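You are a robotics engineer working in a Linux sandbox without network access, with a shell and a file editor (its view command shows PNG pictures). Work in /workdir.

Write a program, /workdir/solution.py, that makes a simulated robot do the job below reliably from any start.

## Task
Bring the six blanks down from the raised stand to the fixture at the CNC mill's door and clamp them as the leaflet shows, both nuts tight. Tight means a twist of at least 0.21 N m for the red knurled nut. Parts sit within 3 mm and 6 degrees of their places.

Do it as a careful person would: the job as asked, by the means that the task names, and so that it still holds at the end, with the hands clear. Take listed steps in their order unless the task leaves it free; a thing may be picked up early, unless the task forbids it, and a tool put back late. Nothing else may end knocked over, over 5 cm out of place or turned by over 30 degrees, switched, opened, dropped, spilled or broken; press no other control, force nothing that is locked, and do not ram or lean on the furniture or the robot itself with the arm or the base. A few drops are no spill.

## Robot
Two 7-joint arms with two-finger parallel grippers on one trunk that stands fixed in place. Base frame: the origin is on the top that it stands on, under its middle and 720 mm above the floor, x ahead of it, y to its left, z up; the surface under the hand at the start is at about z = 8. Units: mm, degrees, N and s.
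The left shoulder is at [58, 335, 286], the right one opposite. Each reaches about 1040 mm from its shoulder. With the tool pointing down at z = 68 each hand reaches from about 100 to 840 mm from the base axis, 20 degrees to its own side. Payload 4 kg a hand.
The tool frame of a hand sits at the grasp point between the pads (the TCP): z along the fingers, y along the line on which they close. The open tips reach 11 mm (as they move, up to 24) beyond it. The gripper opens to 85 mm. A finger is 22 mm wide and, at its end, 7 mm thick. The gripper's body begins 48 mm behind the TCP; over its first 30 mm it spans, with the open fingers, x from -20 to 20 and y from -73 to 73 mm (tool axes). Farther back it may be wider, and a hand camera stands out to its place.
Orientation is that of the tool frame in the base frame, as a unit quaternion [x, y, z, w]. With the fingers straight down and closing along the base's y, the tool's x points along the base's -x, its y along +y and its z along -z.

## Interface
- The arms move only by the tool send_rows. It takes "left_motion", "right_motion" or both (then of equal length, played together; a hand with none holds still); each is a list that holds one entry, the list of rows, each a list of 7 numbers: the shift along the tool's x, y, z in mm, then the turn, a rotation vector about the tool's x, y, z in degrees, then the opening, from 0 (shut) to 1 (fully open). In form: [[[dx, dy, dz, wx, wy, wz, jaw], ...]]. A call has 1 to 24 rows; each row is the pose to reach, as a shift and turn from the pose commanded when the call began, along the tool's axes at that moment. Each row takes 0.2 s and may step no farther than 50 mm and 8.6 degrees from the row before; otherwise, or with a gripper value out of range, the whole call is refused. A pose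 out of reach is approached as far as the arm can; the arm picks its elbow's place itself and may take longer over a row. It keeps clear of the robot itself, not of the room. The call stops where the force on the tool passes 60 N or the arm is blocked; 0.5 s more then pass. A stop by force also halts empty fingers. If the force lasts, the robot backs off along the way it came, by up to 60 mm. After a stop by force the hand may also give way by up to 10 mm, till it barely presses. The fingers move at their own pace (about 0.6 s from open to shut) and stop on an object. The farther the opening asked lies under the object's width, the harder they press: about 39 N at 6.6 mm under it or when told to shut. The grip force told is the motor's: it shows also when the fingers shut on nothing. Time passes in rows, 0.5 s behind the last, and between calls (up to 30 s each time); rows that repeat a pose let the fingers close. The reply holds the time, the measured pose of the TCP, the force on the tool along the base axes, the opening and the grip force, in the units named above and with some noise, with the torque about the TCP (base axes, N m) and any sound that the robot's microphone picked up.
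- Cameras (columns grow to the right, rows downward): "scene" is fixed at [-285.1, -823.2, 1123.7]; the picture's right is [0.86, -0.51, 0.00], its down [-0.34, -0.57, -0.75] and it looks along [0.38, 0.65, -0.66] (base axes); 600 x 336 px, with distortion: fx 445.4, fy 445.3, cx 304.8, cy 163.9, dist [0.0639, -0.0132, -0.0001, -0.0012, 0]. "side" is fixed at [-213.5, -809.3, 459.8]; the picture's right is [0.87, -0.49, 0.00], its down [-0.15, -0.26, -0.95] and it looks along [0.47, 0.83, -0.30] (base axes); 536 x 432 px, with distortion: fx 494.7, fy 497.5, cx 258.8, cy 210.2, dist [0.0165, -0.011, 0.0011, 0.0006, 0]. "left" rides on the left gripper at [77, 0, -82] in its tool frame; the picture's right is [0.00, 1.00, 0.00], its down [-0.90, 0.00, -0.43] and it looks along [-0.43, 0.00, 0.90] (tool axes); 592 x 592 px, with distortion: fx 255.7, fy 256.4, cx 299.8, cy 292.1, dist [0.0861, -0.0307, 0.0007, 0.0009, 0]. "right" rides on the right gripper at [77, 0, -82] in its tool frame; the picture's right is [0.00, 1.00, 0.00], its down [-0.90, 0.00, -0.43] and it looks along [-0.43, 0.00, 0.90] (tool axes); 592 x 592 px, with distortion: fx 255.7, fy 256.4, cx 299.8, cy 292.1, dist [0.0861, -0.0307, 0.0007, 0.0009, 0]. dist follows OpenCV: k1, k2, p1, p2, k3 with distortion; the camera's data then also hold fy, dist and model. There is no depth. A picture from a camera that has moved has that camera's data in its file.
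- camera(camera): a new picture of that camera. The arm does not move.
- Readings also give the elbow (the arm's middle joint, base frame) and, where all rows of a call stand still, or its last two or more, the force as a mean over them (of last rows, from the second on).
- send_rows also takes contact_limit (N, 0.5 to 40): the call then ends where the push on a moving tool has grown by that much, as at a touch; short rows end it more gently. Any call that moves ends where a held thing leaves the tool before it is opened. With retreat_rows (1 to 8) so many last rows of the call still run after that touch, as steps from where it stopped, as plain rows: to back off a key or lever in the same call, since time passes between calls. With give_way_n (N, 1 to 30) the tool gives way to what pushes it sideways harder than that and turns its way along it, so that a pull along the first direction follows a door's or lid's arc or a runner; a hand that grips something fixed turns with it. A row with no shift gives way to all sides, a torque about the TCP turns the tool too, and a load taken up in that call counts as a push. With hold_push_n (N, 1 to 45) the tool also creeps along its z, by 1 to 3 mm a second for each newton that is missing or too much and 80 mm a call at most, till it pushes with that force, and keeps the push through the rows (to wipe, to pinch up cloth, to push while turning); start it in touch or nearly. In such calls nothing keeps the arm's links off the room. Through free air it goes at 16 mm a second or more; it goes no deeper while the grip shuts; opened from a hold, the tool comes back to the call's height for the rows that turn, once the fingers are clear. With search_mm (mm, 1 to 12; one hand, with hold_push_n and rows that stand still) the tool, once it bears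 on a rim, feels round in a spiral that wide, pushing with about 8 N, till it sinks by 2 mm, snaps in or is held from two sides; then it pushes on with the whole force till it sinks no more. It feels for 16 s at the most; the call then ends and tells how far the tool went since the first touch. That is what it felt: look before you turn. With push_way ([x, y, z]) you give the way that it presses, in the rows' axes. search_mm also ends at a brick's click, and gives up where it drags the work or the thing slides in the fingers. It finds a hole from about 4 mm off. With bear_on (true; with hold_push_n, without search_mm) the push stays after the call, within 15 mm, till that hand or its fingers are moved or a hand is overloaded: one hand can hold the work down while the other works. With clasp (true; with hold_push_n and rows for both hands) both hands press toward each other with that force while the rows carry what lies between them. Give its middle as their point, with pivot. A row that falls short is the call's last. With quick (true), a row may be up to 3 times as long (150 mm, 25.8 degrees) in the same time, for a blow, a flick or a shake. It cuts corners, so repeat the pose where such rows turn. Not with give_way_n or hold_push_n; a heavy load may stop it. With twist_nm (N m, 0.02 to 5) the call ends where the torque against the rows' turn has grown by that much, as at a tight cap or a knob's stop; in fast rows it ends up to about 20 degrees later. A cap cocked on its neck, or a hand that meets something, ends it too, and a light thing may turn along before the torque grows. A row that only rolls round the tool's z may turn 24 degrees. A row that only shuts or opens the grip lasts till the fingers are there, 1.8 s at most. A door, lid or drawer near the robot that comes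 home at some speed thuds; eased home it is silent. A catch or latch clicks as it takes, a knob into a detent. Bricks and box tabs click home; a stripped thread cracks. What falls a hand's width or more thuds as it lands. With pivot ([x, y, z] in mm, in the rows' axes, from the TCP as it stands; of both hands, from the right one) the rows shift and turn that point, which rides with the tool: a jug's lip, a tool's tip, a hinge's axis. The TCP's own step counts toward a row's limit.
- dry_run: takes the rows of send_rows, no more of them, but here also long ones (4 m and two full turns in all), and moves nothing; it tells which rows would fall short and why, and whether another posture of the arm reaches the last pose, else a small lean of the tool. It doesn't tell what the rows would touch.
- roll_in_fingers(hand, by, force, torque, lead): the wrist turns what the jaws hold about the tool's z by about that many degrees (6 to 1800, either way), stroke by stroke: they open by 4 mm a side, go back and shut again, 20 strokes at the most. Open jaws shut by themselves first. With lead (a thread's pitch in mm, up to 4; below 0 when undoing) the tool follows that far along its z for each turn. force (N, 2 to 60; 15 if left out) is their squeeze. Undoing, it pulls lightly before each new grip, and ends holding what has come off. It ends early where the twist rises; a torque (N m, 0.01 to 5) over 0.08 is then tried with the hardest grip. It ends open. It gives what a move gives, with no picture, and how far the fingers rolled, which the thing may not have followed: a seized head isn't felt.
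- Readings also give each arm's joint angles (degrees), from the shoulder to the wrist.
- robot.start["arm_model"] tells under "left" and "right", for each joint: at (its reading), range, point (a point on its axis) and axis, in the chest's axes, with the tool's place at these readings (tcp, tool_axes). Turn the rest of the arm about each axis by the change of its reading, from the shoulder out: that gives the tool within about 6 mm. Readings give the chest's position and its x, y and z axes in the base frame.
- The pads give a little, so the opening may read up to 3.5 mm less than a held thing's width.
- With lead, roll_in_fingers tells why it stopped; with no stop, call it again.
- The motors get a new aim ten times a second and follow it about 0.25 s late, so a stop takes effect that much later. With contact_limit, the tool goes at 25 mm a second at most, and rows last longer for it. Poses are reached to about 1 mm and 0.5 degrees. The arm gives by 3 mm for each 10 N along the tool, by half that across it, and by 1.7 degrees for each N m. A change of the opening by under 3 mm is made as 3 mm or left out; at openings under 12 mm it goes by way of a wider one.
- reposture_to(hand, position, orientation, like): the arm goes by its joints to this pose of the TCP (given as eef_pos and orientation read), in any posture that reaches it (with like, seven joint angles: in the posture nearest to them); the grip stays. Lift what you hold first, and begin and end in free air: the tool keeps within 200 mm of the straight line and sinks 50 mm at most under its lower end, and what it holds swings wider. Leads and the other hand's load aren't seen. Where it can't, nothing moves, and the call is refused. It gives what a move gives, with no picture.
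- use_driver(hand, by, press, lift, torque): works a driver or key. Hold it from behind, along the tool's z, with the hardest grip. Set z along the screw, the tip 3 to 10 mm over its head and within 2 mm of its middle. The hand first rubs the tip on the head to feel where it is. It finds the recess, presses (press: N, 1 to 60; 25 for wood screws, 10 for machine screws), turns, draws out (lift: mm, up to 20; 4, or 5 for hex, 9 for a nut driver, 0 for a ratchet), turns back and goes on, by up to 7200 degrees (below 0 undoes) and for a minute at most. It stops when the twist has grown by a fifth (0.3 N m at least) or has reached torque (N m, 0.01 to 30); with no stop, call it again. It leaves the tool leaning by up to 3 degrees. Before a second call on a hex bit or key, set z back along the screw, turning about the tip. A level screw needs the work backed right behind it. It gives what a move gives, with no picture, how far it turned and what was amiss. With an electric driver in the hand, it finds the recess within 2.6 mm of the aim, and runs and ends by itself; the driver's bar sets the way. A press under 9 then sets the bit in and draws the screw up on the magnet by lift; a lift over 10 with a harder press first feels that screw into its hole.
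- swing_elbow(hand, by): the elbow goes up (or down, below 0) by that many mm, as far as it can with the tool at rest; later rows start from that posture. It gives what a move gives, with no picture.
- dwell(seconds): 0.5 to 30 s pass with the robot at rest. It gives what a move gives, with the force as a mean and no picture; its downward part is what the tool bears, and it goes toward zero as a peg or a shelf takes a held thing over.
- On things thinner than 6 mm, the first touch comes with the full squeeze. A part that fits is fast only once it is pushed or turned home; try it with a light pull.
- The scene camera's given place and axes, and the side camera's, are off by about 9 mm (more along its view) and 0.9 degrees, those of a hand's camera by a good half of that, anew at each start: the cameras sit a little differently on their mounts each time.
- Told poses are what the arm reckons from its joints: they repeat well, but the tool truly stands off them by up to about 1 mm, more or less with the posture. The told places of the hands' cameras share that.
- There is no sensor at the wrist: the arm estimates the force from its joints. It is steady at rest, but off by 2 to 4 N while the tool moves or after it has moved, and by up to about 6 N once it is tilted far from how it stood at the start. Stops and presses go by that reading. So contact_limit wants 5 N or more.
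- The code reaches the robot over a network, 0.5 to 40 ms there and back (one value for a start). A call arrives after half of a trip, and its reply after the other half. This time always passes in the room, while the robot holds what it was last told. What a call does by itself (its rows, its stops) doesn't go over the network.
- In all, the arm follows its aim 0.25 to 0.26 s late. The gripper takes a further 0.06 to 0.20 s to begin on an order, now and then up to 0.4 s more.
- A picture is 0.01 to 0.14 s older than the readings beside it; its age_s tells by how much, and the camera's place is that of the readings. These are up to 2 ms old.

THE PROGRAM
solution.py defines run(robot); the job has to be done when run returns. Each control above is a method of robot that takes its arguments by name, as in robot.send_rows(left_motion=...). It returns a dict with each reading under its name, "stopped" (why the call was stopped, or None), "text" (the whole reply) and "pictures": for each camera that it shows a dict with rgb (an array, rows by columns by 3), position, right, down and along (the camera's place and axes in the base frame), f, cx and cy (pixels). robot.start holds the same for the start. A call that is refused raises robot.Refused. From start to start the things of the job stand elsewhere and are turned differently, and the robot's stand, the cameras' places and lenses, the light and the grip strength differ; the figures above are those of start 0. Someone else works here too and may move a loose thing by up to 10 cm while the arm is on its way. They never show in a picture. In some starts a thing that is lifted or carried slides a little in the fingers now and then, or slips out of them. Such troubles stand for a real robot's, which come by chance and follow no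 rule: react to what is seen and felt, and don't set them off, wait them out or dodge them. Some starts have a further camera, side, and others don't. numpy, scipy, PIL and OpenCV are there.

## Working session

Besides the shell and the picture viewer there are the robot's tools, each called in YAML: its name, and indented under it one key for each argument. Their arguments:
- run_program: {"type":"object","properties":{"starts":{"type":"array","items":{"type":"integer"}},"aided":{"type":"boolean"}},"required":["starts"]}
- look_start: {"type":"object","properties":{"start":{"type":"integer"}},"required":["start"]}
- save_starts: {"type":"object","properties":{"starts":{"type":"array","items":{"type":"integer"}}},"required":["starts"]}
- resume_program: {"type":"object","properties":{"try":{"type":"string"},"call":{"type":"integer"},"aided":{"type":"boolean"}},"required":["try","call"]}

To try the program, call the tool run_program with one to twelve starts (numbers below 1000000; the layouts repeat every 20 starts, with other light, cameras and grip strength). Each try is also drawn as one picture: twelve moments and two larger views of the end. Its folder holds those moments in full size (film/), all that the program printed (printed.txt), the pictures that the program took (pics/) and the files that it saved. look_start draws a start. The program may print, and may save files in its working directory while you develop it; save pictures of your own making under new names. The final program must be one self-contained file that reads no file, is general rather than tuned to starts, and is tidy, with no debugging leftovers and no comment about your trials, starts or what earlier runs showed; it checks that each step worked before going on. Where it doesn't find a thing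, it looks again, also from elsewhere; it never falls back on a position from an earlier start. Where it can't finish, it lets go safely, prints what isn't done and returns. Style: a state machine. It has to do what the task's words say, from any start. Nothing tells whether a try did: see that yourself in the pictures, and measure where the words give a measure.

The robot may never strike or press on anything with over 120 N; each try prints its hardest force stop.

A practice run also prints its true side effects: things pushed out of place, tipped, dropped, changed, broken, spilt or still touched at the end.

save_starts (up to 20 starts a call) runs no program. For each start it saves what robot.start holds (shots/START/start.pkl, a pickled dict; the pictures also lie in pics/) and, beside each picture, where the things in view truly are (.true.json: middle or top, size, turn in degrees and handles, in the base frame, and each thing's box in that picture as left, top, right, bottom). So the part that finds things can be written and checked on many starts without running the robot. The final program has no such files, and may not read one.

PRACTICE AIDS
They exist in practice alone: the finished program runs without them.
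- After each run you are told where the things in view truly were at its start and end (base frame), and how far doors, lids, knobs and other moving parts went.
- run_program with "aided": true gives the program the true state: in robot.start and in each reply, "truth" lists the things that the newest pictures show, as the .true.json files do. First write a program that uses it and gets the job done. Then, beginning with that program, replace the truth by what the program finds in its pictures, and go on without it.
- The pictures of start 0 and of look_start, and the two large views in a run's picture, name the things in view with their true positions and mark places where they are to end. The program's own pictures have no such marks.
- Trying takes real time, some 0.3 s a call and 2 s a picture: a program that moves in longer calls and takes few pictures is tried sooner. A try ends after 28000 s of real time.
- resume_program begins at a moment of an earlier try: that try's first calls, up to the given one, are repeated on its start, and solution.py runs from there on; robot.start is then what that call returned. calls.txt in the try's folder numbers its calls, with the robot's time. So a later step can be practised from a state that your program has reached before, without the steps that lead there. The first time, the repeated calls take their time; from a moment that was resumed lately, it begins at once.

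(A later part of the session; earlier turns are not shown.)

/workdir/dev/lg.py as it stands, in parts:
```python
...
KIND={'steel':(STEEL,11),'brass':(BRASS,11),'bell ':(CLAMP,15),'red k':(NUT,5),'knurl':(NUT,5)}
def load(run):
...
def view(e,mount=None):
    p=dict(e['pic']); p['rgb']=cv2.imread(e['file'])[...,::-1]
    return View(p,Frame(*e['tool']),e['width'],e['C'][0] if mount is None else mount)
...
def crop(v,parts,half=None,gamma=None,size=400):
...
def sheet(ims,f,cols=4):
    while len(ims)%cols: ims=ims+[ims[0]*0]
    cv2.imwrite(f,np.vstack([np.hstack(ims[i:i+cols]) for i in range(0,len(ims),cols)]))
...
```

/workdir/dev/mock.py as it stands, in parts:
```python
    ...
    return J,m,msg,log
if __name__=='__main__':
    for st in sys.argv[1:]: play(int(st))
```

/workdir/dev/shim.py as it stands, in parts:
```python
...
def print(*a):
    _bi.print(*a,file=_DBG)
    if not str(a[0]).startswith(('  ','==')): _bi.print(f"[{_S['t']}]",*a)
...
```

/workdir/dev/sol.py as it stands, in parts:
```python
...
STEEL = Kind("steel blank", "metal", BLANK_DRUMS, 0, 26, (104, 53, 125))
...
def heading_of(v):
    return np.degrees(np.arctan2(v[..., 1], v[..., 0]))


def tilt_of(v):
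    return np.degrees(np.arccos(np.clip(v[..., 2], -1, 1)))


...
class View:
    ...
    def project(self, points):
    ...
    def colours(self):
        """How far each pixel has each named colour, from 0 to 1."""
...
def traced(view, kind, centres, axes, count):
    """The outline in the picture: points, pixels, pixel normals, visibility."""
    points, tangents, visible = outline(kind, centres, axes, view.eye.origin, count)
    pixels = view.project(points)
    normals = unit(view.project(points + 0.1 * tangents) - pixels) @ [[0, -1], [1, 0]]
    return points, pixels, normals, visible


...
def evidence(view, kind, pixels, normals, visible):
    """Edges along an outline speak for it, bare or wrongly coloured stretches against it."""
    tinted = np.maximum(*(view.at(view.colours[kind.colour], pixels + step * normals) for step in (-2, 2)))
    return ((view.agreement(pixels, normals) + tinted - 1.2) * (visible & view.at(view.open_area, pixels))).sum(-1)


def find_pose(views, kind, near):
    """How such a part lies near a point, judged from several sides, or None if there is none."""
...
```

run_program:
  starts: [16,24,30,31,32,48]
  aided: true

```text
start 16: the program ran to its end; ended at 1242 s after 618 calls; force stops 0; side effects: none; picture: runs/019_start16/film.png
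truly, at the start (base frame, mm): steel flange blank middle [204.0, 693.0, 111.0], turned -90.0 degrees; steel flange blank middle [204.0, 557.0, 111.0], turned -90.0 degrees; steel flange blank middle [276.0, 625.0, 111.0], turned -90.0 degrees; brass flange blank middle [204.0, 625.0, 111.0], turned -90.0 degrees; brass flange blank middle [276.0, 693.0, 111.0], turned -90.0 degrees; brass flange blank middle [276.0, 557.0, 111.0], turned -90.0 degrees; bell clamp middle [242.0, 162.0, 20.0], turned -55.0 degrees; bell clamp middle [317.0, 83.0, 20.0], turned -135.0 degrees; red knurled nut middle [167.0, 166.0, 10.0], turned -153.0 degrees; red knurled nut middle [232.0, -25.0, 10.0], turned 71.0 degrees; bench mill door middle [408.0, 648.0, 229.0], slid to 305.0 (shut 0.0, open 305.0); leaflet middle [509.0, -185.0, 133.0], turned -103.0 degrees
truly, at the end (base frame, mm): steel flange blank middle [195.0, 385.0, 78.0], turned 165.0 degrees; steel flange blank middle [249.0, 416.0, 78.0], turned -95.0 degrees; steel flange blank middle [195.0, 447.0, 78.0], turned -155.0 degrees; brass flange blank middle [195.0, 316.0, 78.0], turned -79.0 degrees; brass flange blank middle [195.0, 253.0, 78.0], turned -91.0 degrees; brass flange blank middle [249.0, 284.0, 78.0], turned -150.0 degrees; bell clamp middle [214.0, 284.0, 93.0], turned -30.0 degrees; bell clamp middle [213.0, 417.0, 93.0], turned -60.0 degrees; red knurled nut middle [213.0, 284.0, 123.0], turned 173.0 degrees; red knurled nut middle [213.0, 416.0, 123.0], turned -48.0 degrees; leaflet middle [509.0, -185.0, 133.0], turned -103.0 degrees
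truly, parts that move: bench mill door slides from 0 (shut) to 305 (open) mm: 305 at the start, 305 to 305 on the way, 305 at the end
[77.6] DROP steel blank 1 3
[77.6] GRIP: test slip
[138.2] DROP steel blank 2 3
[138.2] GRIP: test slip
[232.4] DROP steel blank 3 2
[232.4] GRIP: test slip
[296.7] DROP brass blank 1 3
[296.7] GRIP: test slip
[388.8] DROP brass blank 2 4
[388.8] GRIP: test slip
[467.8] DROP brass blank 3 3
[467.8] GRIP: test slip
[979.5] The knurled nut over the steel blanks bears 0.32 N m.
[1227.2] The knurled nut over the brass blanks bears 0.28 N m.
[1241.6] The fixture is loaded and both nuts are tight.

start 24: the program ran to its end; ended at 1210 s after 560 calls; force stops 0; side effects: none; picture: runs/019_start24/film.png
truly, at the start (base frame, mm): steel flange blank middle [204.0, 593.0, 111.0], turned -90.0 degrees; steel flange blank middle [204.0, 457.0, 111.0], turned -90.0 degrees; steel flange blank middle [276.0, 525.0, 111.0], turned -90.0 degrees; brass flange blank middle [204.0, 525.0, 111.0], turned -90.0 degrees; brass flange blank middle [276.0, 593.0, 111.0], turned -90.0 degrees; brass flange blank middle [276.0, 457.0, 111.0], turned -90.0 degrees; bell clamp middle [220.0, 62.0, 20.0], turned 114.0 degrees; bell clamp middle [165.0, -106.0, 20.0], turned 70.0 degrees; red knurled nut middle [156.0, 39.0, 10.0], turned 18.0 degrees; red knurled nut middle [167.0, -20.0, 10.0], turned -109.0 degrees; bench mill door middle [409.0, 548.0, 229.0], slid to 305.0 (shut 0.0, open 305.0)
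truly, at the end (base frame, mm): steel flange blank middle [195.0, 347.0, 78.0], turned -92.0 degrees; steel flange blank middle [249.0, 316.0, 78.0], turned -108.0 degrees; steel flange blank middle [195.0, 285.0, 78.0], turned -125.0 degrees; brass flange blank middle [195.0, 215.0, 78.0], turned -56.0 degrees; brass flange blank middle [195.0, 153.0, 78.0], turned -30.0 degrees; brass flange blank middle [249.0, 184.0, 78.0], turned -133.0 degrees; bell clamp middle [213.0, 316.0, 93.0], turned 107.0 degrees; bell clamp middle [213.0, 185.0, 93.0], turned 67.0 degrees; red knurled nut middle [213.0, 316.0, 123.0], turned -21.0 degrees; red knurled nut middle [213.0, 184.0, 123.0], turned -149.0 degrees; leaflet middle [458.0, -269.0, 133.0], turned -100.0 degrees
truly, parts that move: bench mill door slides from 0 (shut) to 305 (open) mm: 305 at the start, 305 to 305 on the way, 305 at the end
[82.4] DROP steel blank 1 2
[82.4] GRIP: test slip
[170.9] DROP steel blank 2 2
[170.9] GRIP: test slip
[249.0] DROP steel blank 3 3
[249.0] GRIP: test slip
[332.4] DROP brass blank 1 4
[332.4] GRIP: test slip
[447.0] DROP brass blank 2 4
[447.0] GRIP: test slip
[542.2] DROP brass blank 3 4
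[542.2] GRIP: test slip
[942.3] The knurled nut over the steel blanks bears 0.42 N m.
[1198.8] The knurled nut over the brass blanks bears 0.40 N m.
[1209.8] The fixture is loaded and both nuts are tight.

start 30: the program ran to its end; ended at 1203 s after 593 calls; force stops 0; side effects: none; picture: runs/019_start30/film.png
truly, at the start (base frame, mm): steel flange blank middle [204.0, 693.0, 111.0], turned -90.0 degrees; steel flange blank middle [204.0, 557.0, 111.0], turned -90.0 degrees; steel flange blank middle [276.0, 625.0, 111.0], turned -90.0 degrees; brass flange blank middle [204.0, 625.0, 111.0], turned -90.0 degrees; brass flange blank middle [276.0, 693.0, 111.0], turned -90.0 degrees; brass flange blank middle [276.0, 557.0, 111.0], turned -90.0 degrees; bell clamp middle [180.0, 173.0, 20.0], turned -75.0 degrees; bell clamp middle [274.0, 140.0, 20.0], turned 34.0 degrees; red knurled nut middle [14.0, 256.0, 10.0], turned -84.0 degrees; red knurled nut middle [68.0, 228.0, 10.0], turned 108.0 degrees; leaflet middle [552.0, -169.0, 133.0], turned -96.0 degrees; bench mill door middle [409.0, 648.0, 229.0], slid to 305.0 (shut 0.0, open 305.0)
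truly, at the end (base frame, mm): steel flange blank middle [195.0, 384.0, 78.0], turned 165.0 degrees; steel flange blank middle [249.0, 416.0, 78.0], turned -95.0 degrees; steel flange blank middle [195.0, 447.0, 78.0], turned -159.0 degrees; brass flange blank middle [249.0, 284.0, 78.0], turned -124.0 degrees; brass flange blank middle [195.0, 252.0, 78.0], turned -88.0 degrees; brass flange blank middle [195.0, 315.0, 78.0], turned -147.0 degrees; bell clamp middle [212.0, 284.0, 93.0], turned -75.0 degrees; bell clamp middle [213.0, 417.0, 93.0], turned 103.0 degrees; red knurled nut middle [213.0, 284.0, 123.0], turned -111.0 degrees; red knurled nut middle [213.0, 416.0, 123.0], turned 55.0 degrees; leaflet middle [552.0, -169.0, 133.0], turned -96.0 degrees
truly, parts that move: bench mill door slides from 0 (shut) to 305 (open) mm: 305 at the start, 305 to 305 on the way, 305 at the end
[78.1] DROP steel blank 1 2
[78.1] GRIP: test slip
[141.2] DROP steel blank 2 2
[141.2] GRIP: test slip
[234.9] DROP steel blank 3 4
[234.9] GRIP: test slip
[299.4] DROP brass blank 1 2
[299.4] GRIP: test slip
[387.8] DROP brass blank 2 4
[387.8] GRIP: test slip
[465.1] DROP brass blank 3 3
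[465.1] GRIP: test slip
[940.8] The knurled nut over the steel blanks bears 0.31 N m.
[1186.4] The knurled nut over the brass blanks bears 0.42 N m.
[1203.0] The fixture is loaded and both nuts are tight.

start 31: the program ran to its end; ended at 1218 s after 586 calls; force stops 0; side effects: none; picture: runs/019_start31/film.png
truly, at the start (base frame, mm): steel flange blank middle [204.0, 593.0, 111.0], turned -90.0 degrees; steel flange blank middle [204.0, 457.0, 111.0], turned -90.0 degrees; steel flange blank middle [276.0, 525.0, 111.0], turned -90.0 degrees; brass flange blank middle [204.0, 525.0, 111.0], turned -90.0 degrees; brass flange blank middle [276.0, 593.0, 111.0], turned -90.0 degrees; brass flange blank middle [276.0, 457.0, 111.0], turned -90.0 degrees; bell clamp middle [184.0, 32.0, 20.0], turned -137.0 degrees; bell clamp middle [156.0, -83.0, 20.0], turned 177.0 degrees; red knurled nut middle [25.0, 163.0, 10.0], turned 94.0 degrees; red knurled nut middle [214.0, -115.0, 10.0], turned -5.0 degrees; bench mill door middle [408.0, 548.0, 229.0], slid to 305.0 (shut 0.0, open 305.0)
truly, at the end (base frame, mm): steel flange blank middle [249.0, 316.0, 78.0], turned -145.0 degrees; steel flange blank middle [195.0, 347.0, 78.0], turned -128.0 degrees; steel flange blank middle [195.0, 285.0, 78.0], turned -124.0 degrees; brass flange blank middle [195.0, 215.0, 78.0], turned -58.0 degrees; brass flange blank middle [195.0, 153.0, 78.0], turned -118.0 degrees; brass flange blank middle [249.0, 184.0, 78.0], turned -133.0 degrees; bell clamp middle [212.0, 316.0, 93.0], turned -136.0 degrees; bell clamp middle [212.0, 184.0, 93.0], turned 179.0 degrees; red knurled nut middle [213.0, 316.0, 123.0], turned 61.0 degrees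; red knurled nut middle [213.0, 184.0, 123.0], turned -38.0 degrees; leaflet middle [449.0, -274.0, 133.0], turned -103.0 degrees
truly, parts that move: bench mill door slides from 0 (shut) to 305 (open) mm: 305 at the start, 305 to 305 on the way, 305 at the end
[80.9] DROP steel blank 1 4
[80.9] GRIP: test slip
[172.3] DROP steel blank 2 2
[172.3] GRIP: test slip
[263.2] DROP steel blank 3 4
[263.2] GRIP: test slip
[338.5] DROP brass blank 1 4
[338.5] GRIP: test slip
[449.9] DROP brass blank 2 3
[449.9] GRIP: test slip
[537.9] DROP brass blank 3 2
[537.9] GRIP: test slip
[925.7] The knurled nut over the steel blanks bears 0.30 N m.
[1207.1] The knurled nut over the brass blanks bears 0.32 N m.
[1217.6] The fixture is loaded and both nuts are tight.

start 32: the program ran to its end; ended at 1539 s after 369 calls; force stops 0; side effects: none; picture: runs/019_start32/film.png
truly, at the start (base frame, mm): steel flange blank middle [204.0, 593.0, 111.0], turned -90.0 degrees; steel flange blank middle [204.0, 457.0, 111.0], turned -90.0 degrees; steel flange blank middle [276.0, 525.0, 111.0], turned -90.0 degrees; brass flange blank middle [204.0, 525.0, 111.0], turned -90.0 degrees; brass flange blank middle [276.0, 593.0, 111.0], turned -90.0 degrees; brass flange blank middle [276.0, 457.0, 111.0], turned -90.0 degrees; bell clamp middle [131.0, 85.0, 20.0], turned 87.0 degrees; bell clamp middle [287.0, -134.0, 20.0], turned -155.0 degrees; red knurled nut middle [190.0, 27.0, 10.0], turned 77.0 degrees; red knurled nut middle [189.0, -45.0, 10.0], turned 9.0 degrees; bench mill door middle [409.0, 548.0, 229.0], slid to 305.0 (shut 0.0, open 305.0)
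truly, at the end (base frame, mm): steel flange blank middle [144.0, 574.0, 18.0], turned -69.0 degrees; steel flange blank middle [249.0, 316.0, 78.0], turned -111.0 degrees; steel flange blank middle [195.0, 284.0, 78.0], turned -126.0 degrees; brass flange blank middle [204.0, 525.0, 111.0], turned -90.0 degrees; brass flange blank middle [276.0, 593.0, 111.0], turned -90.0 degrees; brass flange blank middle [276.0, 457.0, 111.0], turned -90.0 degrees; bell clamp middle [131.0, 85.0, 20.0], turned 87.0 degrees; bell clamp middle [287.0, -134.0, 20.0], turned -155.0 degrees; red knurled nut middle [190.0, 27.0, 10.0], turned 77.0 degrees; red knurled nut middle [189.0, -45.0, 10.0], turned 9.0 degrees; leaflet middle [549.0, -284.0, 133.0], turned -102.0 degrees
truly, parts that move: bench mill door slides from 0 (shut) to 305 (open) mm: 305 at the start, 305 to 305 on the way, 305 at the end
[82.6] DROP steel blank 1 2
[82.6] GRIP: test slip
[174.9] DROP steel blank 2 4
[174.9] GRIP: test slip
[250.2] DROP steel blank 3 4
[250.2] GRIP: test slip
[653.4] CHOOSE: no steel blank is in sight and in reach
[1085.9] CHOOSE: no steel blank is in sight and in reach
[1509.4] CHOOSE: no steel blank is in sight and in reach
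[1538.9] Not done: steel blank 3; brass blank 1; brass blank 2; brass blank 3; bell clamp over the steel blanks; bell clamp over the brass blanks; knurled nut over the steel blanks; knurled nut over the brass blanks.

start 48: the program ran to its end; ended at 1695 s after 430 calls; force stops 0; side effects: none; picture: runs/019_start48/film.png
truly, at the start (base frame, mm): steel flange blank middle [204.0, 693.0, 111.0], turned -90.0 degrees; steel flange blank middle [204.0, 557.0, 111.0], turned -90.0 degrees; steel flange blank middle [276.0, 625.0, 111.0], turned -90.0 degrees; brass flange blank middle [204.0, 625.0, 111.0], turned -90.0 degrees; brass flange blank middle [276.0, 693.0, 111.0], turned -90.0 degrees; brass flange blank middle [276.0, 557.0, 111.0], turned -90.0 degrees; bell clamp middle [379.0, 162.0, 20.0], turned -30.0 degrees; bell clamp middle [282.0, 66.0, 20.0], turned -50.0 degrees; red knurled nut middle [271.0, 173.0, 10.0], turned -48.0 degrees; red knurled nut middle [185.0, 115.0, 10.0], turned 135.0 degrees; bench mill door middle [409.0, 648.0, 229.0], slid to 305.0 (shut 0.0, open 305.0); leaflet middle [468.0, -189.0, 133.0], turned -102.0 degrees
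truly, at the end (base frame, mm): steel flange blank middle [195.0, 384.0, 78.0], turned 166.0 degrees; steel flange blank middle [249.0, 416.0, 78.0], turned -96.0 degrees; steel flange blank middle [283.0, 632.0, 113.0], turned -42.0 degrees; brass flange blank middle [204.0, 625.0, 111.0], turned -90.0 degrees; brass flange blank middle [276.0, 693.0, 111.0], turned -90.0 degrees; brass flange blank middle [276.0, 557.0, 111.0], turned -90.0 degrees; bell clamp middle [379.0, 162.0, 20.0], turned -30.0 degrees; bell clamp middle [282.0, 66.0, 20.0], turned -50.0 degrees; red knurled nut middle [271.0, 173.0, 10.0], turned -48.0 degrees; red knurled nut middle [185.0, 115.0, 10.0], turned 135.0 degrees; leaflet middle [468.0, -189.0, 133.0], turned -102.0 degrees
truly, parts that move: bench mill door slides from 0 (shut) to 305 (open) mm: 305 at the start, 305 to 305 on the way, 305 at the end
[80.9] DROP steel blank 1 3
[80.9] GRIP: test slip
[145.1] DROP steel blank 2 3
[145.1] GRIP: test slip
[746.2] CHOOSE: no steel blank is in sight and in reach
[1220.5] CHOOSE: no steel blank is in sight and in reach
[1678.2] CHOOSE: no steel blank is in sight and in reach
[1694.8] Not done: steel blank 3; brass blank 1; brass blank 2; brass blank 3; bell clamp over the steel blanks; bell clamp over the brass blanks; knurled nut over the steel blanks; knurled nut over the brass blanks.
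```

```bash
cd /workdir; for d in runs/019_*; do echo $d; grep -v "test slip" $d/printed.txt | cut -c1-90 | tr '\n' ';' | sed 's/blank //g'; echo; grep -E "HELDTW|== TIGHTEN" $d/debug.txt | awk '/TIGHTEN/{printf " T:"} /HELDTW/{printf "%s ",$2}'; echo; done
```

```text
runs/019_start16
[77.6] DROP steel 1 3;[138.2] DROP steel 2 3;[232.4] DROP steel 3 2;[296.7] DROP brass 1 3;[388.8] DROP brass 2 4;[467.8] DROP brass 3 3;[979.5] The knurled nut over the steel blanks bears 0.32 N m.;[1227.2] The knurled nut over the brass blanks bears 0.28 N m.;[1241.6] The fixture is loaded and both nuts are tight.;
 T:0.10 0.08 0.05 0.16 0.16 0.14 0.12 0.22 0.09 -0.01 0.18 0.32 0.18  T:0.05 -0.09 0.28 0.26 0.13 0.15 0.08 
runs/019_start24
[82.4] DROP steel 1 2;[170.9] DROP steel 2 2;[249.0] DROP steel 3 3;[332.4] DROP brass 1 4;[447.0] DROP brass 2 4;[542.2] DROP brass 3 4;[942.3] The knurled nut over the steel blanks bears 0.42 N m.;[1198.8] The knurled nut over the brass blanks bears 0.40 N m.;[1209.8] The fixture is loaded and both nuts are tight.;
 T:0.01 0.09 0.05 0.25 0.38 0.42 0.27  T:0.18 0.24 0.28 0.40 0.23 0.18 0.00 
runs/019_start30
[78.1] DROP steel 1 2;[141.2] DROP steel 2 2;[234.9] DROP steel 3 4;[299.4] DROP brass 1 2;[387.8] DROP brass 2 4;[465.1] DROP brass 3 3;[940.8] The knurled nut over the steel blanks bears 0.31 N m.;[1186.4] The knurled nut over the brass blanks bears 0.42 N m.;[1203.0] The fixture is loaded and both nuts are tight.;
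 T:-0.03 0.24 0.31 0.24 0.17 0.03 -0.02  T:0.06 0.25 0.42 0.13 0.23 0.06 0.14 
runs/019_start31
[80.9] DROP steel 1 4;[172.3] DROP steel 2 2;[263.2] DROP steel 3 4;[338.5] DROP brass 1 4;[449.9] DROP brass 2 3;[537.9] DROP brass 3 2;[925.7] The knurled nut over the steel blanks bears 0.30 N m.;[1207.1] The knurled nut over the brass blanks bears 0.32 N m.;[1217.6] The fixture is loaded and both nuts are tight.;
 T:0.03 0.30 0.13 0.04 0.17 0.04 0.24  T:0.12 -0.01 0.17 0.32 0.18 0.05 0.04 0.08 0.08 0.18 0.29 0.25 0.19 
runs/019_start32
[82.6] DROP steel 1 2;[174.9] DROP steel 2 4;[250.2] DROP steel 3 4;[653.4] CHOOSE: no steel is in sight and in reach;[1085.9] CHOOSE: no steel is in sight and in reach;[1509.4] CHOOSE: no steel is in sight and in reach;[1538.9] Not done: steel 3; brass 1; brass 2; brass 3; bell clamp ;

runs/019_start48
[80.9] DROP steel 1 3;[145.1] DROP steel 2 3;[746.2] CHOOSE: no steel is in sight and in reach;[1220.5] CHOOSE: no steel is in sight and in reach;[1678.2] CHOOSE: no steel is in sight and in reach;[1694.8] Not done: steel 3; brass 1; brass 2; brass 3; bell clamp ;
```

```bash
cd /workdir && for s in 32 48; do echo "=== $s"; awk '/DROP/{buf=""} {buf=buf"\n"$0} END{print buf}' runs/019_start$s/debug.txt | grep -E "^==|POSE|FOUND|PIC|^[A-Z]" | grep -v "== CHOOSE" | cut -c1-330 | head -40; done
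```

```text
=== 32
DROP steel blank 3 4
GRIP: test slip
== RECOVER t=250.2 call=132 wall=427 steel blank 3
  PIC 29
  FOUND 4.6s brass[275.9 456.2 122. ] tilt0@103 m0.90 <brass err[-0.1 -0.8  0. ] t0> | brass[275.7 593.3 122. ] tilt0@-59 m0.82 <brass err[-0.3  0.3  0. ] t0> | brass[203.1 524.2 122. ] tilt0@-87 m0.81 <brass err[-0.9 -0.8  0. ] t0>
== SEARCH t=253.8 call=136 wall=440 steel blank 3
== INSPECT t=253.8 call=136 wall=440 steel blank 3
  PIC 30
  PIC 31
  PIC 32
  POSE steel blank [203.1 592.1 118. ] None
  FOUND 2.8s brass[203.1 524.4 122. ] tilt0@-80 m0.86 <brass err[-0.9 -0.6 -0. ] t0> | brass[275.6 592.8 122. ] tilt0@-138 m0.72 <brass err[-0.4 -0.2 -0. ] t0>
  FOUND 4.2s brass[275.7 591.8 122. ] tilt0@139 m0.92 <brass err[-0.3 -1.2 -0. ] t0> | brass[203.5 523.1 122. ] tilt0@91 m0.88 <brass err[-0.5 -1.9 -0. ] t0>
  FOUND 4.2s brass[203.6 523.9 122. ] tilt0@117 m0.86 <brass err[-0.4 -1.1  0. ] t0> | brass[275.  592.3 122. ] tilt0@153 m0.71 <brass err[-1.  -0.7 -0. ] t0>
== SEARCH t=265.3 call=142 wall=480 steel blank 3
  PIC 33
  FOUND 16.8s brass[204.1 525.2 122. ] tilt0@169 m0.85 <brass err[ 0.1  0.2 -0. ] t0> | steel[195.8 283.5  89. ] tilt0@-164 m0.84 <steel err[ 0.8 -0.5 -0. ] t0> | steel[249.9 314.9  89. ] tilt0@7 m0.82 <steel err[ 0.9 -1.1 -0. ] t0> | brass[275.9 593.2 122. ] tilt0@-147 m0.79 <brass err[-0.1  0.2 -0. ] t0>
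== SEARCH t=287.9 call=145 wall=523 steel blank 3
  PIC 34
  FOUND 18.8s brass[276.1 592.8 122. ] tilt0@-104 m0.87 <brass err[ 0.1 -0.2  0. ] t0> | brass[203.6 524.1 122. ] tilt0@152 m0.83 <brass err[-0.4 -0.9  0. ] t0> | steel[249.1 313.7  89. ] tilt0@159 m0.74 <steel err[ 0.1 -2.3 -0. ] t0> | brass[276.4 455.5 122. ] tilt0@86 m0.74 <brass err[ 0.4 -1.5 -0. ] t0> | steel[370.2 509.4  1
== SEARCH t=313.6 call=148 wall=578 steel blank 3
  PIC 35
  FOUND 22.9s brass[275.7 592.3 122. ] tilt0@-157 m0.94 <brass err[-0.3 -0.7  0. ] t0> | brass[203.3 523.8 122. ] tilt0@-127 m0.90 <brass err[-0.7 -1.2  0. ] t0> | brass[276.1 455.3 122. ] tilt0@89 m0.88 <brass err[ 0.1 -1.7 -0. ] t0>
== SEARCH t=343.8 call=151 wall=632 steel blank 3
  PIC 36
  FOUND 19.0s steel[248.6 314.6  89. ] tilt0@-105 m0.90 <steel err[-0.4 -1.4 -0. ] t0> | brass[202.5 524.9 122. ] tilt0@-154 m0.88 <brass err[-1.5 -0.1  0. ] t0> | brass[275.8 456.4 122. ] tilt0@-62 m0.86 <brass err[-0.2 -0.6  0. ] t0> | brass[275.  593.2 122. ] tilt0@-151 m0.86 <brass err[-1.   0.2  0. ] t0> | steel[194.6 282.9
== SEARCH t=368.3 call=153 wall=678 steel blank 3
  PIC 37
  FOUND 18.6s brass[275.2 457.3 122. ] tilt0@-117 m0.86 <brass err[-0.8  0.3 -0. ] t0> | brass[202.9 525.  122. ] tilt0@-44 m0.76 <brass err[-1.1  0.   0. ] t0> | steel[194.4 283.6  89. ] tilt0@-163 m0.75 <steel err[-0.6 -0.4 -0. ] t0> | brass[275.2 592.5 122. ] tilt0@-105 m0.74 <brass err[-0.8 -0.5 -0. ] t0> | steel[249.5 316.3
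== SEARCH t=392.3 call=155 wall=722 steel blank 3
  PIC 38
  FOUND 20.9s knurl[189.9  25.7  15. ] tilt0@-120 m0.98 <red k err[-0.1 -1.3 -0. ] t0> | knurl[188.2 -46.6  15. ] tilt0@-179 m0.96 <red k err[-0.8 -1.6 -0. ] t0> | steel[247.9 316.   89. ] tilt0@-168 m0.90 <steel err[-1.1 -0.  -0. ] t0> | steel[195.5 282.9  89. ] tilt0@1 m0.69 <steel err[ 0.5 -1.1 -0. ] t0> | steel[323.2 299.9  
== SEARCH t=415.0 call=157 wall=772 steel blank 3
== INSPECT t=415.0 call=157 wall=772 steel blank 3
  PIC 39
  PIC 40
  PIC 41
  POSE steel blank [323.1 310.6  26.8] None
== SEARCH t=448.2 call=166 wall=822 steel blank 3
  PIC 42
=== 48
DROP steel blank 2 3
GRIP: test slip
== RECOVER t=145.1 call=76 wall=249 steel blank 2
  PIC 21
  FOUND 3.9s brass[276.3 557.4 122. ] tilt0@108 m0.93 <brass err[ 0.3  0.4 -0. ] t0> | steel[204.2 557.6 122. ] tilt0@-25 m0.90 <steel err[ 0.2  0.6 -0. ] t0> | brass[204.1 626.1 122. ] tilt0@-162 m0.83 <brass err[0.1 1.1 0. ] t0> | brass[276.3 694.3 122. ] tilt0@-111 m0.78 <brass err[ 0.3  1.3 -0. ] t0>
== SEARCH t=147.9 call=80 wall=258 steel blank 2
== INSPECT t=147.9 call=80 wall=258 steel blank 2
  PIC 22
  PIC 23
  PIC 24
  POSE steel blank [275.8 627.6 118. ] None
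  FOUND 3.6s steel[204.2 558.  122. ] tilt0@-96 m0.94 <steel err[ 0.2  1.  -0. ] t0> | brass[276.7 558.4 122. ] tilt0@-137 m0.85 <brass err[ 0.7  1.4 -0. ] t0> | brass[276.2 694.6 122. ] tilt0@-116 m0.84 <brass err[ 0.2  1.6 -0. ] t0> | brass[204.  626.2 122. ] tilt0@-115 m0.82 <brass err[ 0.   1.2 -0. ] t0> | steel[288.1 637.6 
  FOUND 3.9s brass[204.5 625.2 122. ] tilt0@105 m0.92 <brass err[ 0.5  0.2 -0. ] t0> | brass[276.8 693.2 122. ] tilt0@131 m0.91 <brass err[ 0.8  0.2 -0. ] t0> | brass[277.  556.8 122. ] tilt0@113 m0.87 <brass err[ 1.  -0.2 -0. ] t0> | steel[204.7 557.1 122. ] tilt0@110 m0.83 <steel err[ 0.7  0.1 -0. ] t0>
  FOUND 3.3s brass[205.3 625.6 122. ] tilt0@-54 m0.97 <brass err[1.3 0.6 0. ] t0> | brass[277.7 694.2 122. ] tilt0@163 m0.95 <brass err[ 1.7  1.2 -0. ] t0> | steel[205.3 557.2 122. ] tilt0@138 m0.93 <steel err[ 1.3  0.2 -0. ] t0> | brass[277.8 557.3 122. ] tilt0@126 m0.78 <brass err[ 1.8  0.3 -0. ] t0>
== SEARCH t=158.7 call=86 wall=295 steel blank 2
  PIC 25
  FOUND 23.0s brass[204.8 625.4 122. ] tilt0@-160 m0.94 <brass err[0.8 0.4 0. ] t0> | brass[277.  693.4 122. ] tilt0@-160 m0.92 <brass err[ 1.   0.4 -0. ] t0> | brass[277.4 557.3 122. ] tilt0@109 m0.91 <brass err[ 1.4  0.3 -0. ] t0> | steel[205.  557.3 122. ] tilt0@114 m0.88 <steel err[ 1.   0.3 -0. ] t0> | steel[433.1 733.1  15
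== SEARCH t=179.4 call=88 wall=341 steel blank 2
  PIC 26
  FOUND 18.8s brass[277.4 556.9 122. ] tilt0@127 m0.93 <brass err[ 1.4 -0.1 -0. ] t0> | brass[277.4 693.4 122. ] tilt0@-37 m0.92 <brass err[1.4 0.4 0. ] t0> | steel[204.9 557.1 122. ] tilt0@147 m0.90 <steel err[0.9 0.1 0. ] t0> | brass[205.  624.9 122. ] tilt0@-116 m0.84 <brass err[ 1. -0.  0.] t0> | steel[365.6 388.7  24.9] til
== SEARCH t=213.3 call=91 wall=399 steel blank 2
  PIC 27
  FOUND 14.0s steel[204.8 558.1 122. ] tilt0@20 m0.91 <steel err[ 0.8  1.1 -0. ] t0> | brass[276.7 694.9 122. ] tilt0@-159 m0.84 <brass err[ 0.7  1.9 -0. ] t0> | steel[196.  384.8  89. ] tilt0@94 m0.84 <steel err[ 1.   0.8 -0. ] t0> | brass[204.5 626.4 122. ] tilt0@-163 m0.84 <brass err[ 0.5  1.4 -0. ] t0> | brass[274.7 558.  12
== SEARCH t=240.9 call=94 wall=444 steel blank 2
  PIC 28
  FOUND 18.1s brass[204.4 626.2 122. ] tilt0@-97 m0.93 <brass err[ 0.4  1.2 -0. ] t0> | brass[277.3 557.7 122. ] tilt0@-69 m0.89 <brass err[1.3 0.7 0. ] t0> | steel[204.5 557.9 122. ] tilt0@-17 m0.88 <steel err[ 0.5  0.9 -0. ] t0> | steel[195.7 384.7  89. ] tilt0@133 m0.84 <steel err[ 0.7  0.7 -0. ] t0> | brass[276.8 694.7 122. 
== SEARCH t=258.6 call=96 wall=483 steel blank 2
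== INSPECT t=258.6 call=96 wall=483 steel blank 2
  PIC 29
  PIC 30
  PIC 31
  POSE steel blank [439.4 795.6  23.3] None
== SEARCH t=284.6 call=103 wall=530 steel blank 2
  PIC 32
  FOUND 19.7s brass[275.9 558.2 122. ] tilt0@-169 m0.93 <brass err[-0.1  1.2  0. ] t0> | steel[203.6 558.  122. ] tilt0@-166 m0.87 <steel err[-0.4  1.  -0. ] t0> | steel[195.4 384.5  89. ] tilt0@180 m0.85 <steel err[ 0.4  0.5 -0. ] t0> | brass[276.2 694.  122. ] tilt0@-104 m0.82 <brass err[ 0.2  1.  -0. ] t0> | bell [381.7 159.7
== SEARCH t=295.8 call=106 wall=564 steel blank 2
  PIC 33
  FOUND 19.5s knurl[186.2 114.2  15. ] tilt0@-89 m0.99 <red k err[ 1.2 -0.8 -0. ] t0> | knurl[271.9 172.9  15. ] tilt0@-86 m0.96 <red k err[ 0.9 -0.1 -0. ] t0> | steel[195.3 385.1  89. ] tilt0@-75 m0.86 <steel err[ 0.3  1.1 -0. ] t0> | bell [381.2 162.2  35. ] tilt0@118 m0.84 <bell  err[ 2.2  0.2 -0. ] t0> | bell [283.   64.8  3
== SEARCH t=319.5 call=108 wall=610 steel blank 2
  PIC 34
```

```bash
cd /workdir/dev && cat > f1.py <<'EOF'
from lg import *
import sys
def tile(e,pt,half=60,size=260):
    v=view(e); m=v.project(np.array(pt,float)); sc=size/2/half
    M=np.array([[sc,0,size/2-sc*m[0]],[0,sc,size/2-sc*m[1]]])
    return cv2.warpAffine(v.rgb.astype(np.uint8)[...,::-1].copy(),M,(size,size),flags=cv2.INTER_CUBIC)
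if __name__=='__main__':
    ims=[]
    L=load('019_start48'); print([t for t in L[22]['truth'] if t['name'][:5]=='steel'])
    for i in range(21,29): ims.append(cv2.putText(tile(L[i],(283,632,113)),f'48:{i}',(3,14),0,.5,(0,0,255)))
    L=load('019_start32')
    for i in range(30,38): ims.append(cv2.putText(tile(L[i],(144,574,18)),f'32:{i}',(3,14),0,.5,(0,0,255)))
    sheet(ims,'../v/f1.png')
EOF
python3 f1.py
```

```text
[{'name': 'steel flange blank', 'centre': [195.0, 384.0, 78.0], 'size': [40.0, 40.0, 46.0], 'yaw': 166.0, 'tilt': 0, 'foot_top_z': [55.0, 101.0]}, {'name': 'steel flange blank', 'centre': [204.0, 557.0, 111.0], 'size': [40.0, 40.0, 46.0], 'yaw': -90.0, 'tilt': 0, 'foot_top_z': [88.0, 134.0]}, {'name': 'steel flange blank', 'centre': [283.0, 632.0, 113.0], 'size': [40.0, 40.0, 46.0], 'yaw': -42.0, 'tilt': 91, 'foot_top_z': [85.0, 142.0]}]
```

View /workdir/v/f1.png

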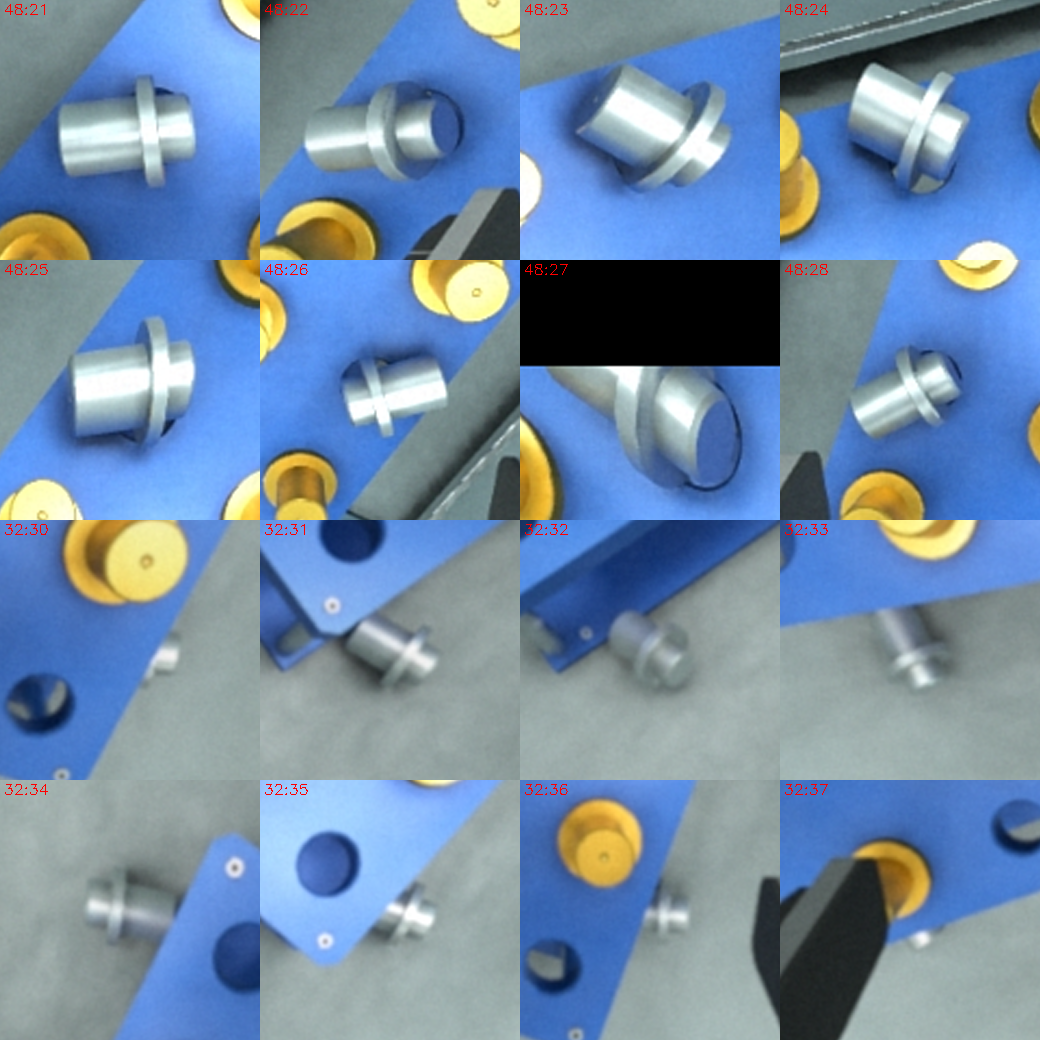

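```bash
cd /workdir/dev && cat > f2.py <<'EOF'
from lg import *
import sol
L=load('019_start48'); views=[view(L[i]) for i in (22,23,24)]; near=L[24]['pose'][1]; kind=STEEL
res=[]
f=sol.fit
def fit2(v,g,s):
    p=f(v,g,s); res.append((g,p)); return p
sol.fit=fit2
print(find_pose(views,kind,near))
def sup(part): return [float(evidence(v, kind, *traced(v, kind, part.centre[None], part.axis[None], 48)[1:])[0].round()) for v in views]
for g,p in res[:8]: print(g.middle,tilt_of(g.axis).round(),heading_of(g.axis).round(),sup(g),'->',p.middle,tilt_of(p.axis).round(),heading_of(p.axis).round(),round(p.match,2),sup(p))
p=max((p for g,p in res),key=lambda p:sum(sup(p)))
ims=[crop(v,[p],size=330) for v in views]
for v in views:
    v2=view(L[22+views.index(v)]); v2.rgb=np.repeat(v.colours['metal'][...,None],3,-1)*255; ims.append(crop(v2,[p],size=330))
sheet(ims,'../v/f2.png',3)
EOF
python3 f2.py; ls d*.py; head -30 d7.py | cut -c1-220
```

```text
None
[297.77 633.55 136.  ] 135.0 178.0 [-41.0, -79.0, -23.0] -> [298.8  634.19 134.08] 137.0 174.0 0.11 [-35.0, -66.0, -8.0]
[295.77 633.55 134.  ] 15.0 0.0 [-58.0, -45.0, -46.0] -> [296.21 633.2  133.04] 11.0 19.0 0.19 [-27.0, -42.0, -39.0]
[295.77 629.55 126.  ] 60.0 -37.0 [-68.0, -59.0, -22.0] -> [296.21 629.15 125.12] 57.0 -36.0 0.19 [-60.0, -50.0, -27.0]
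[295.77 631.55 132.  ] 15.0 -90.0 [-46.0, -39.0, -37.0] -> [296.36 631.78 130.61] 17.0 -90.0 0.19 [-44.0, -40.0, -39.0]
[297.77 633.55 132.  ] 45.0 -4.0 [-74.0, -43.0, -26.0] -> [298.26 633.15 129.72] 48.0 -10.0 0.18 [-61.0, -44.0, -30.0]
[295.77 631.55 128.  ] 15.0 -35.0 [-46.0, -41.0, -44.0] -> [296.55 632.85 127.66] 15.0 -50.0 0.2 [-43.0, -35.0, -55.0]
[289.77 635.55 136.  ] 30.0 -164.0 [-51.0, -50.0, -37.0] -> [289.47 635.33 135.86] 32.0 -165.0 0.19 [-44.0, -47.0, -37.0]
[295.77 631.55 130.  ] 30.0 -24.0 [-63.0, -38.0, -46.0] -> [296.04 631.31 128.76] 30.0 -18.0 0.17 [-50.0, -36.0, -47.0]
d1.py
d2.py
d3.py
d4.py
d5.py
d6.py
d7.py
d8.py
from mock import *
for st in (16,0):
  m=Mock(st); J=Job(m); J.cell=m.cell
  for a in J.arms: a.fixture=m.cell.fixture
  for kind,n in ((STEEL,0),(CLAMP,6),(NUT,8)):
    for s in J.seats[:n]: s.filled=s.done=True
    for pl in spare_places(kind,kind.lying_tilt)[:3]:
        c=m.cell.fixture.out(pl.centre); r=''
        for h in range(0,360,30):
            p=Part(kind,c,direction(h,kind.lying_tilt),1); J.loose=[p]
            P=J.plan_transfer([p],[J.seat]+J.free_places(kind,(0,),p))
            r+='.' if P is None else P.arm.side[0].upper() if P.place is J.seat else P.arm.side[0]
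        print(st,kind.name,c.round(),r,flush=True)
```

View /workdir/v/f2.png

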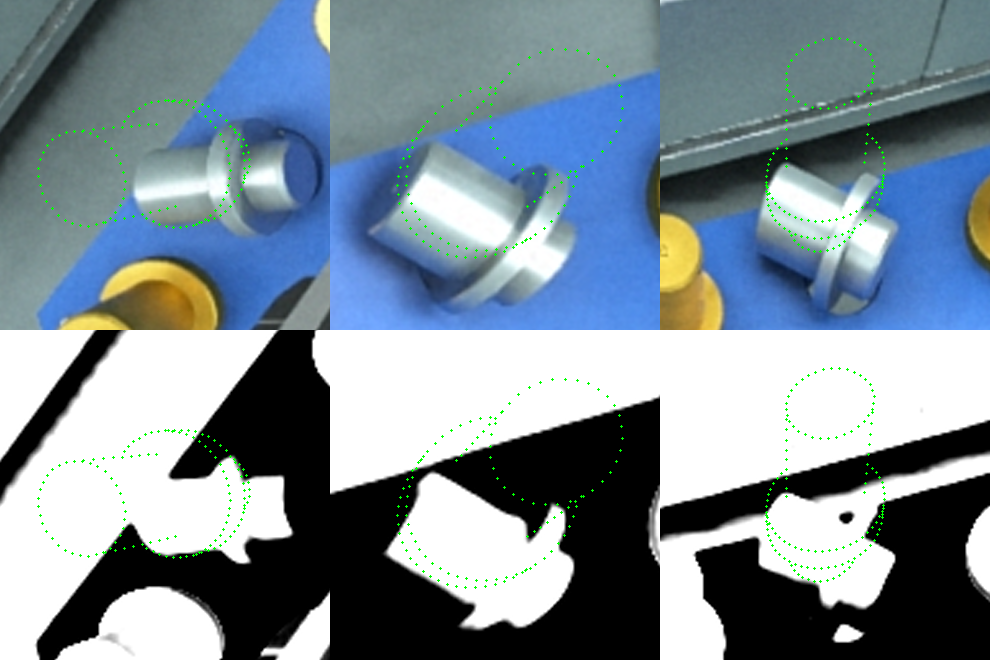

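```bash
cd /workdir/dev && cat > f3.py <<'EOF'
# regression of find_pose over all recorded inspections
from lg import *
import sol, sys, os
from multiprocessing import Pool
def cases(kinds=('steel','brass')):
    out=[]
    for d in sorted(glob.glob('../runs/01[69]_*')+glob.glob('../runs/02*')):
        if not os.path.exists(d+'/log.pkl'): continue
        run=d.split('/')[-1]; L=load(run); neg=0
        for i,e in enumerate(L):
            if 'pose' in e and e['pose'][0][:5] in kinds and e['truth']:
                k=KIND[e['pose'][0][:5]][0]; n=e['pose'][1]
                T=[t for x in L[i-2:i+1] for t in x['truth'] if t['name'][:5] in KIND and KIND[t['name'][:5]][0].drums==k.drums and np.abs(t['centre']-n).max()<26]
                t=T[0] if T else None
                if t is None or t['tilt']<3:
                    neg+=1
                    if neg>5: continue
                out.append((run,i,L[i-2:i+1],k.name,n,t))
    return out
def one(c):
    run,i,es,k,n,t=c; k=KIND[k[:5]][0]; views=[view(e) for e in es]; res=[]
    f=sol.fit
    def fit2(v,g,s):
        p=f(v,g,s); res.append(p); return p
    sol.fit=fit2; o=find_pose(views,k,n); sol.fit=f
    def sup(part): return np.mean([evidence(v, k, *traced(v, k, part.centre[None], part.axis[None], 48)[1:])[0] for v in views])
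    p=max(res[:20],key=sup)
    return run,i,k.name[:5],t and (t['name'][:5],t['centre'],t['tilt']),round(sup(p)),round(p.match,2),t and np.linalg.norm(p.middle-t['centre']).round(1),round(tilt_of(p.axis)),o and o.kind.name[:5]
if __name__=='__main__':
    C=cases(*[tuple(sys.argv[1:])][:len(sys.argv)>1]); print(len(C))
    with Pool(2) as P_: R=P_.map(one,C,1)
    print('neg',sorted([r[4] for r in R if r[3] is None])[-12:])
    print('upright',sorted([(r[4],float(r[6])) for r in R if r[3] and r[3][2]<3])[:8],max(r[6] for r in R if r[3] and r[3][2]<3))
    for r in R:
        if (r[3] and r[3][2]>=3) or (r[3] is None and r[-1]): print(*r)
EOF
export OMP_NUM_THREADS=1 OPENBLAS_NUM_THREADS=1; time python3 f3.py
```

```text
62
neg [-3, 0, 3, 4, 5, 11, 15, 17, 17, 18, 26, 39]
upright [(41, 0.6), (64, 1.6), (70, 0.8), (70, 1.0), (70, 1.4), (73, 2.0), (74, 1.3), (75, 0.9)] 2.8
016_start26 14 steel ('steel', [296.0, 586.0, 118.0], 104) 87 0.49 35.4 0 brass
016_start28 14 steel ('steel', [223.0, 583.0, 118.0], 104) 63 0.63 32.1 0 steel
016_start28 23 steel None 39 0.35 None 121 steel
016_start28 32 brass ('brass', [280.0, 626.0, 118.0], 103) 49 0.52 2.0 102 brass
016_start28 37 brass ('brass', [280.0, 626.0, 118.0], 103) 41 0.51 2.6 102 brass
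016_start28 42 brass ('brass', [224.0, 31.0, 18.0], 104) 76 0.63 1.4 103 brass
016_start33 16 steel ('steel', [207.0, 660.0, 118.0], 104) 19 0.65 1.1 103 None
016_start33 23 steel None 26 0.31 None 116 steel
016_start33 42 brass ('brass', [208.0, 618.0, 113.0], 91) 44 0.4 2.2 91 brass
019_start48 24 steel ('steel', [283.0, 632.0, 113.0], 91) -36 0.19 24.0 11 None
019_start48 107 steel ('steel', [283.0, 632.0, 113.0], 91) -33 0.3 15.1 88 None
real	3m35.485s
user	7m0.779s
sys	0m0.886s
```

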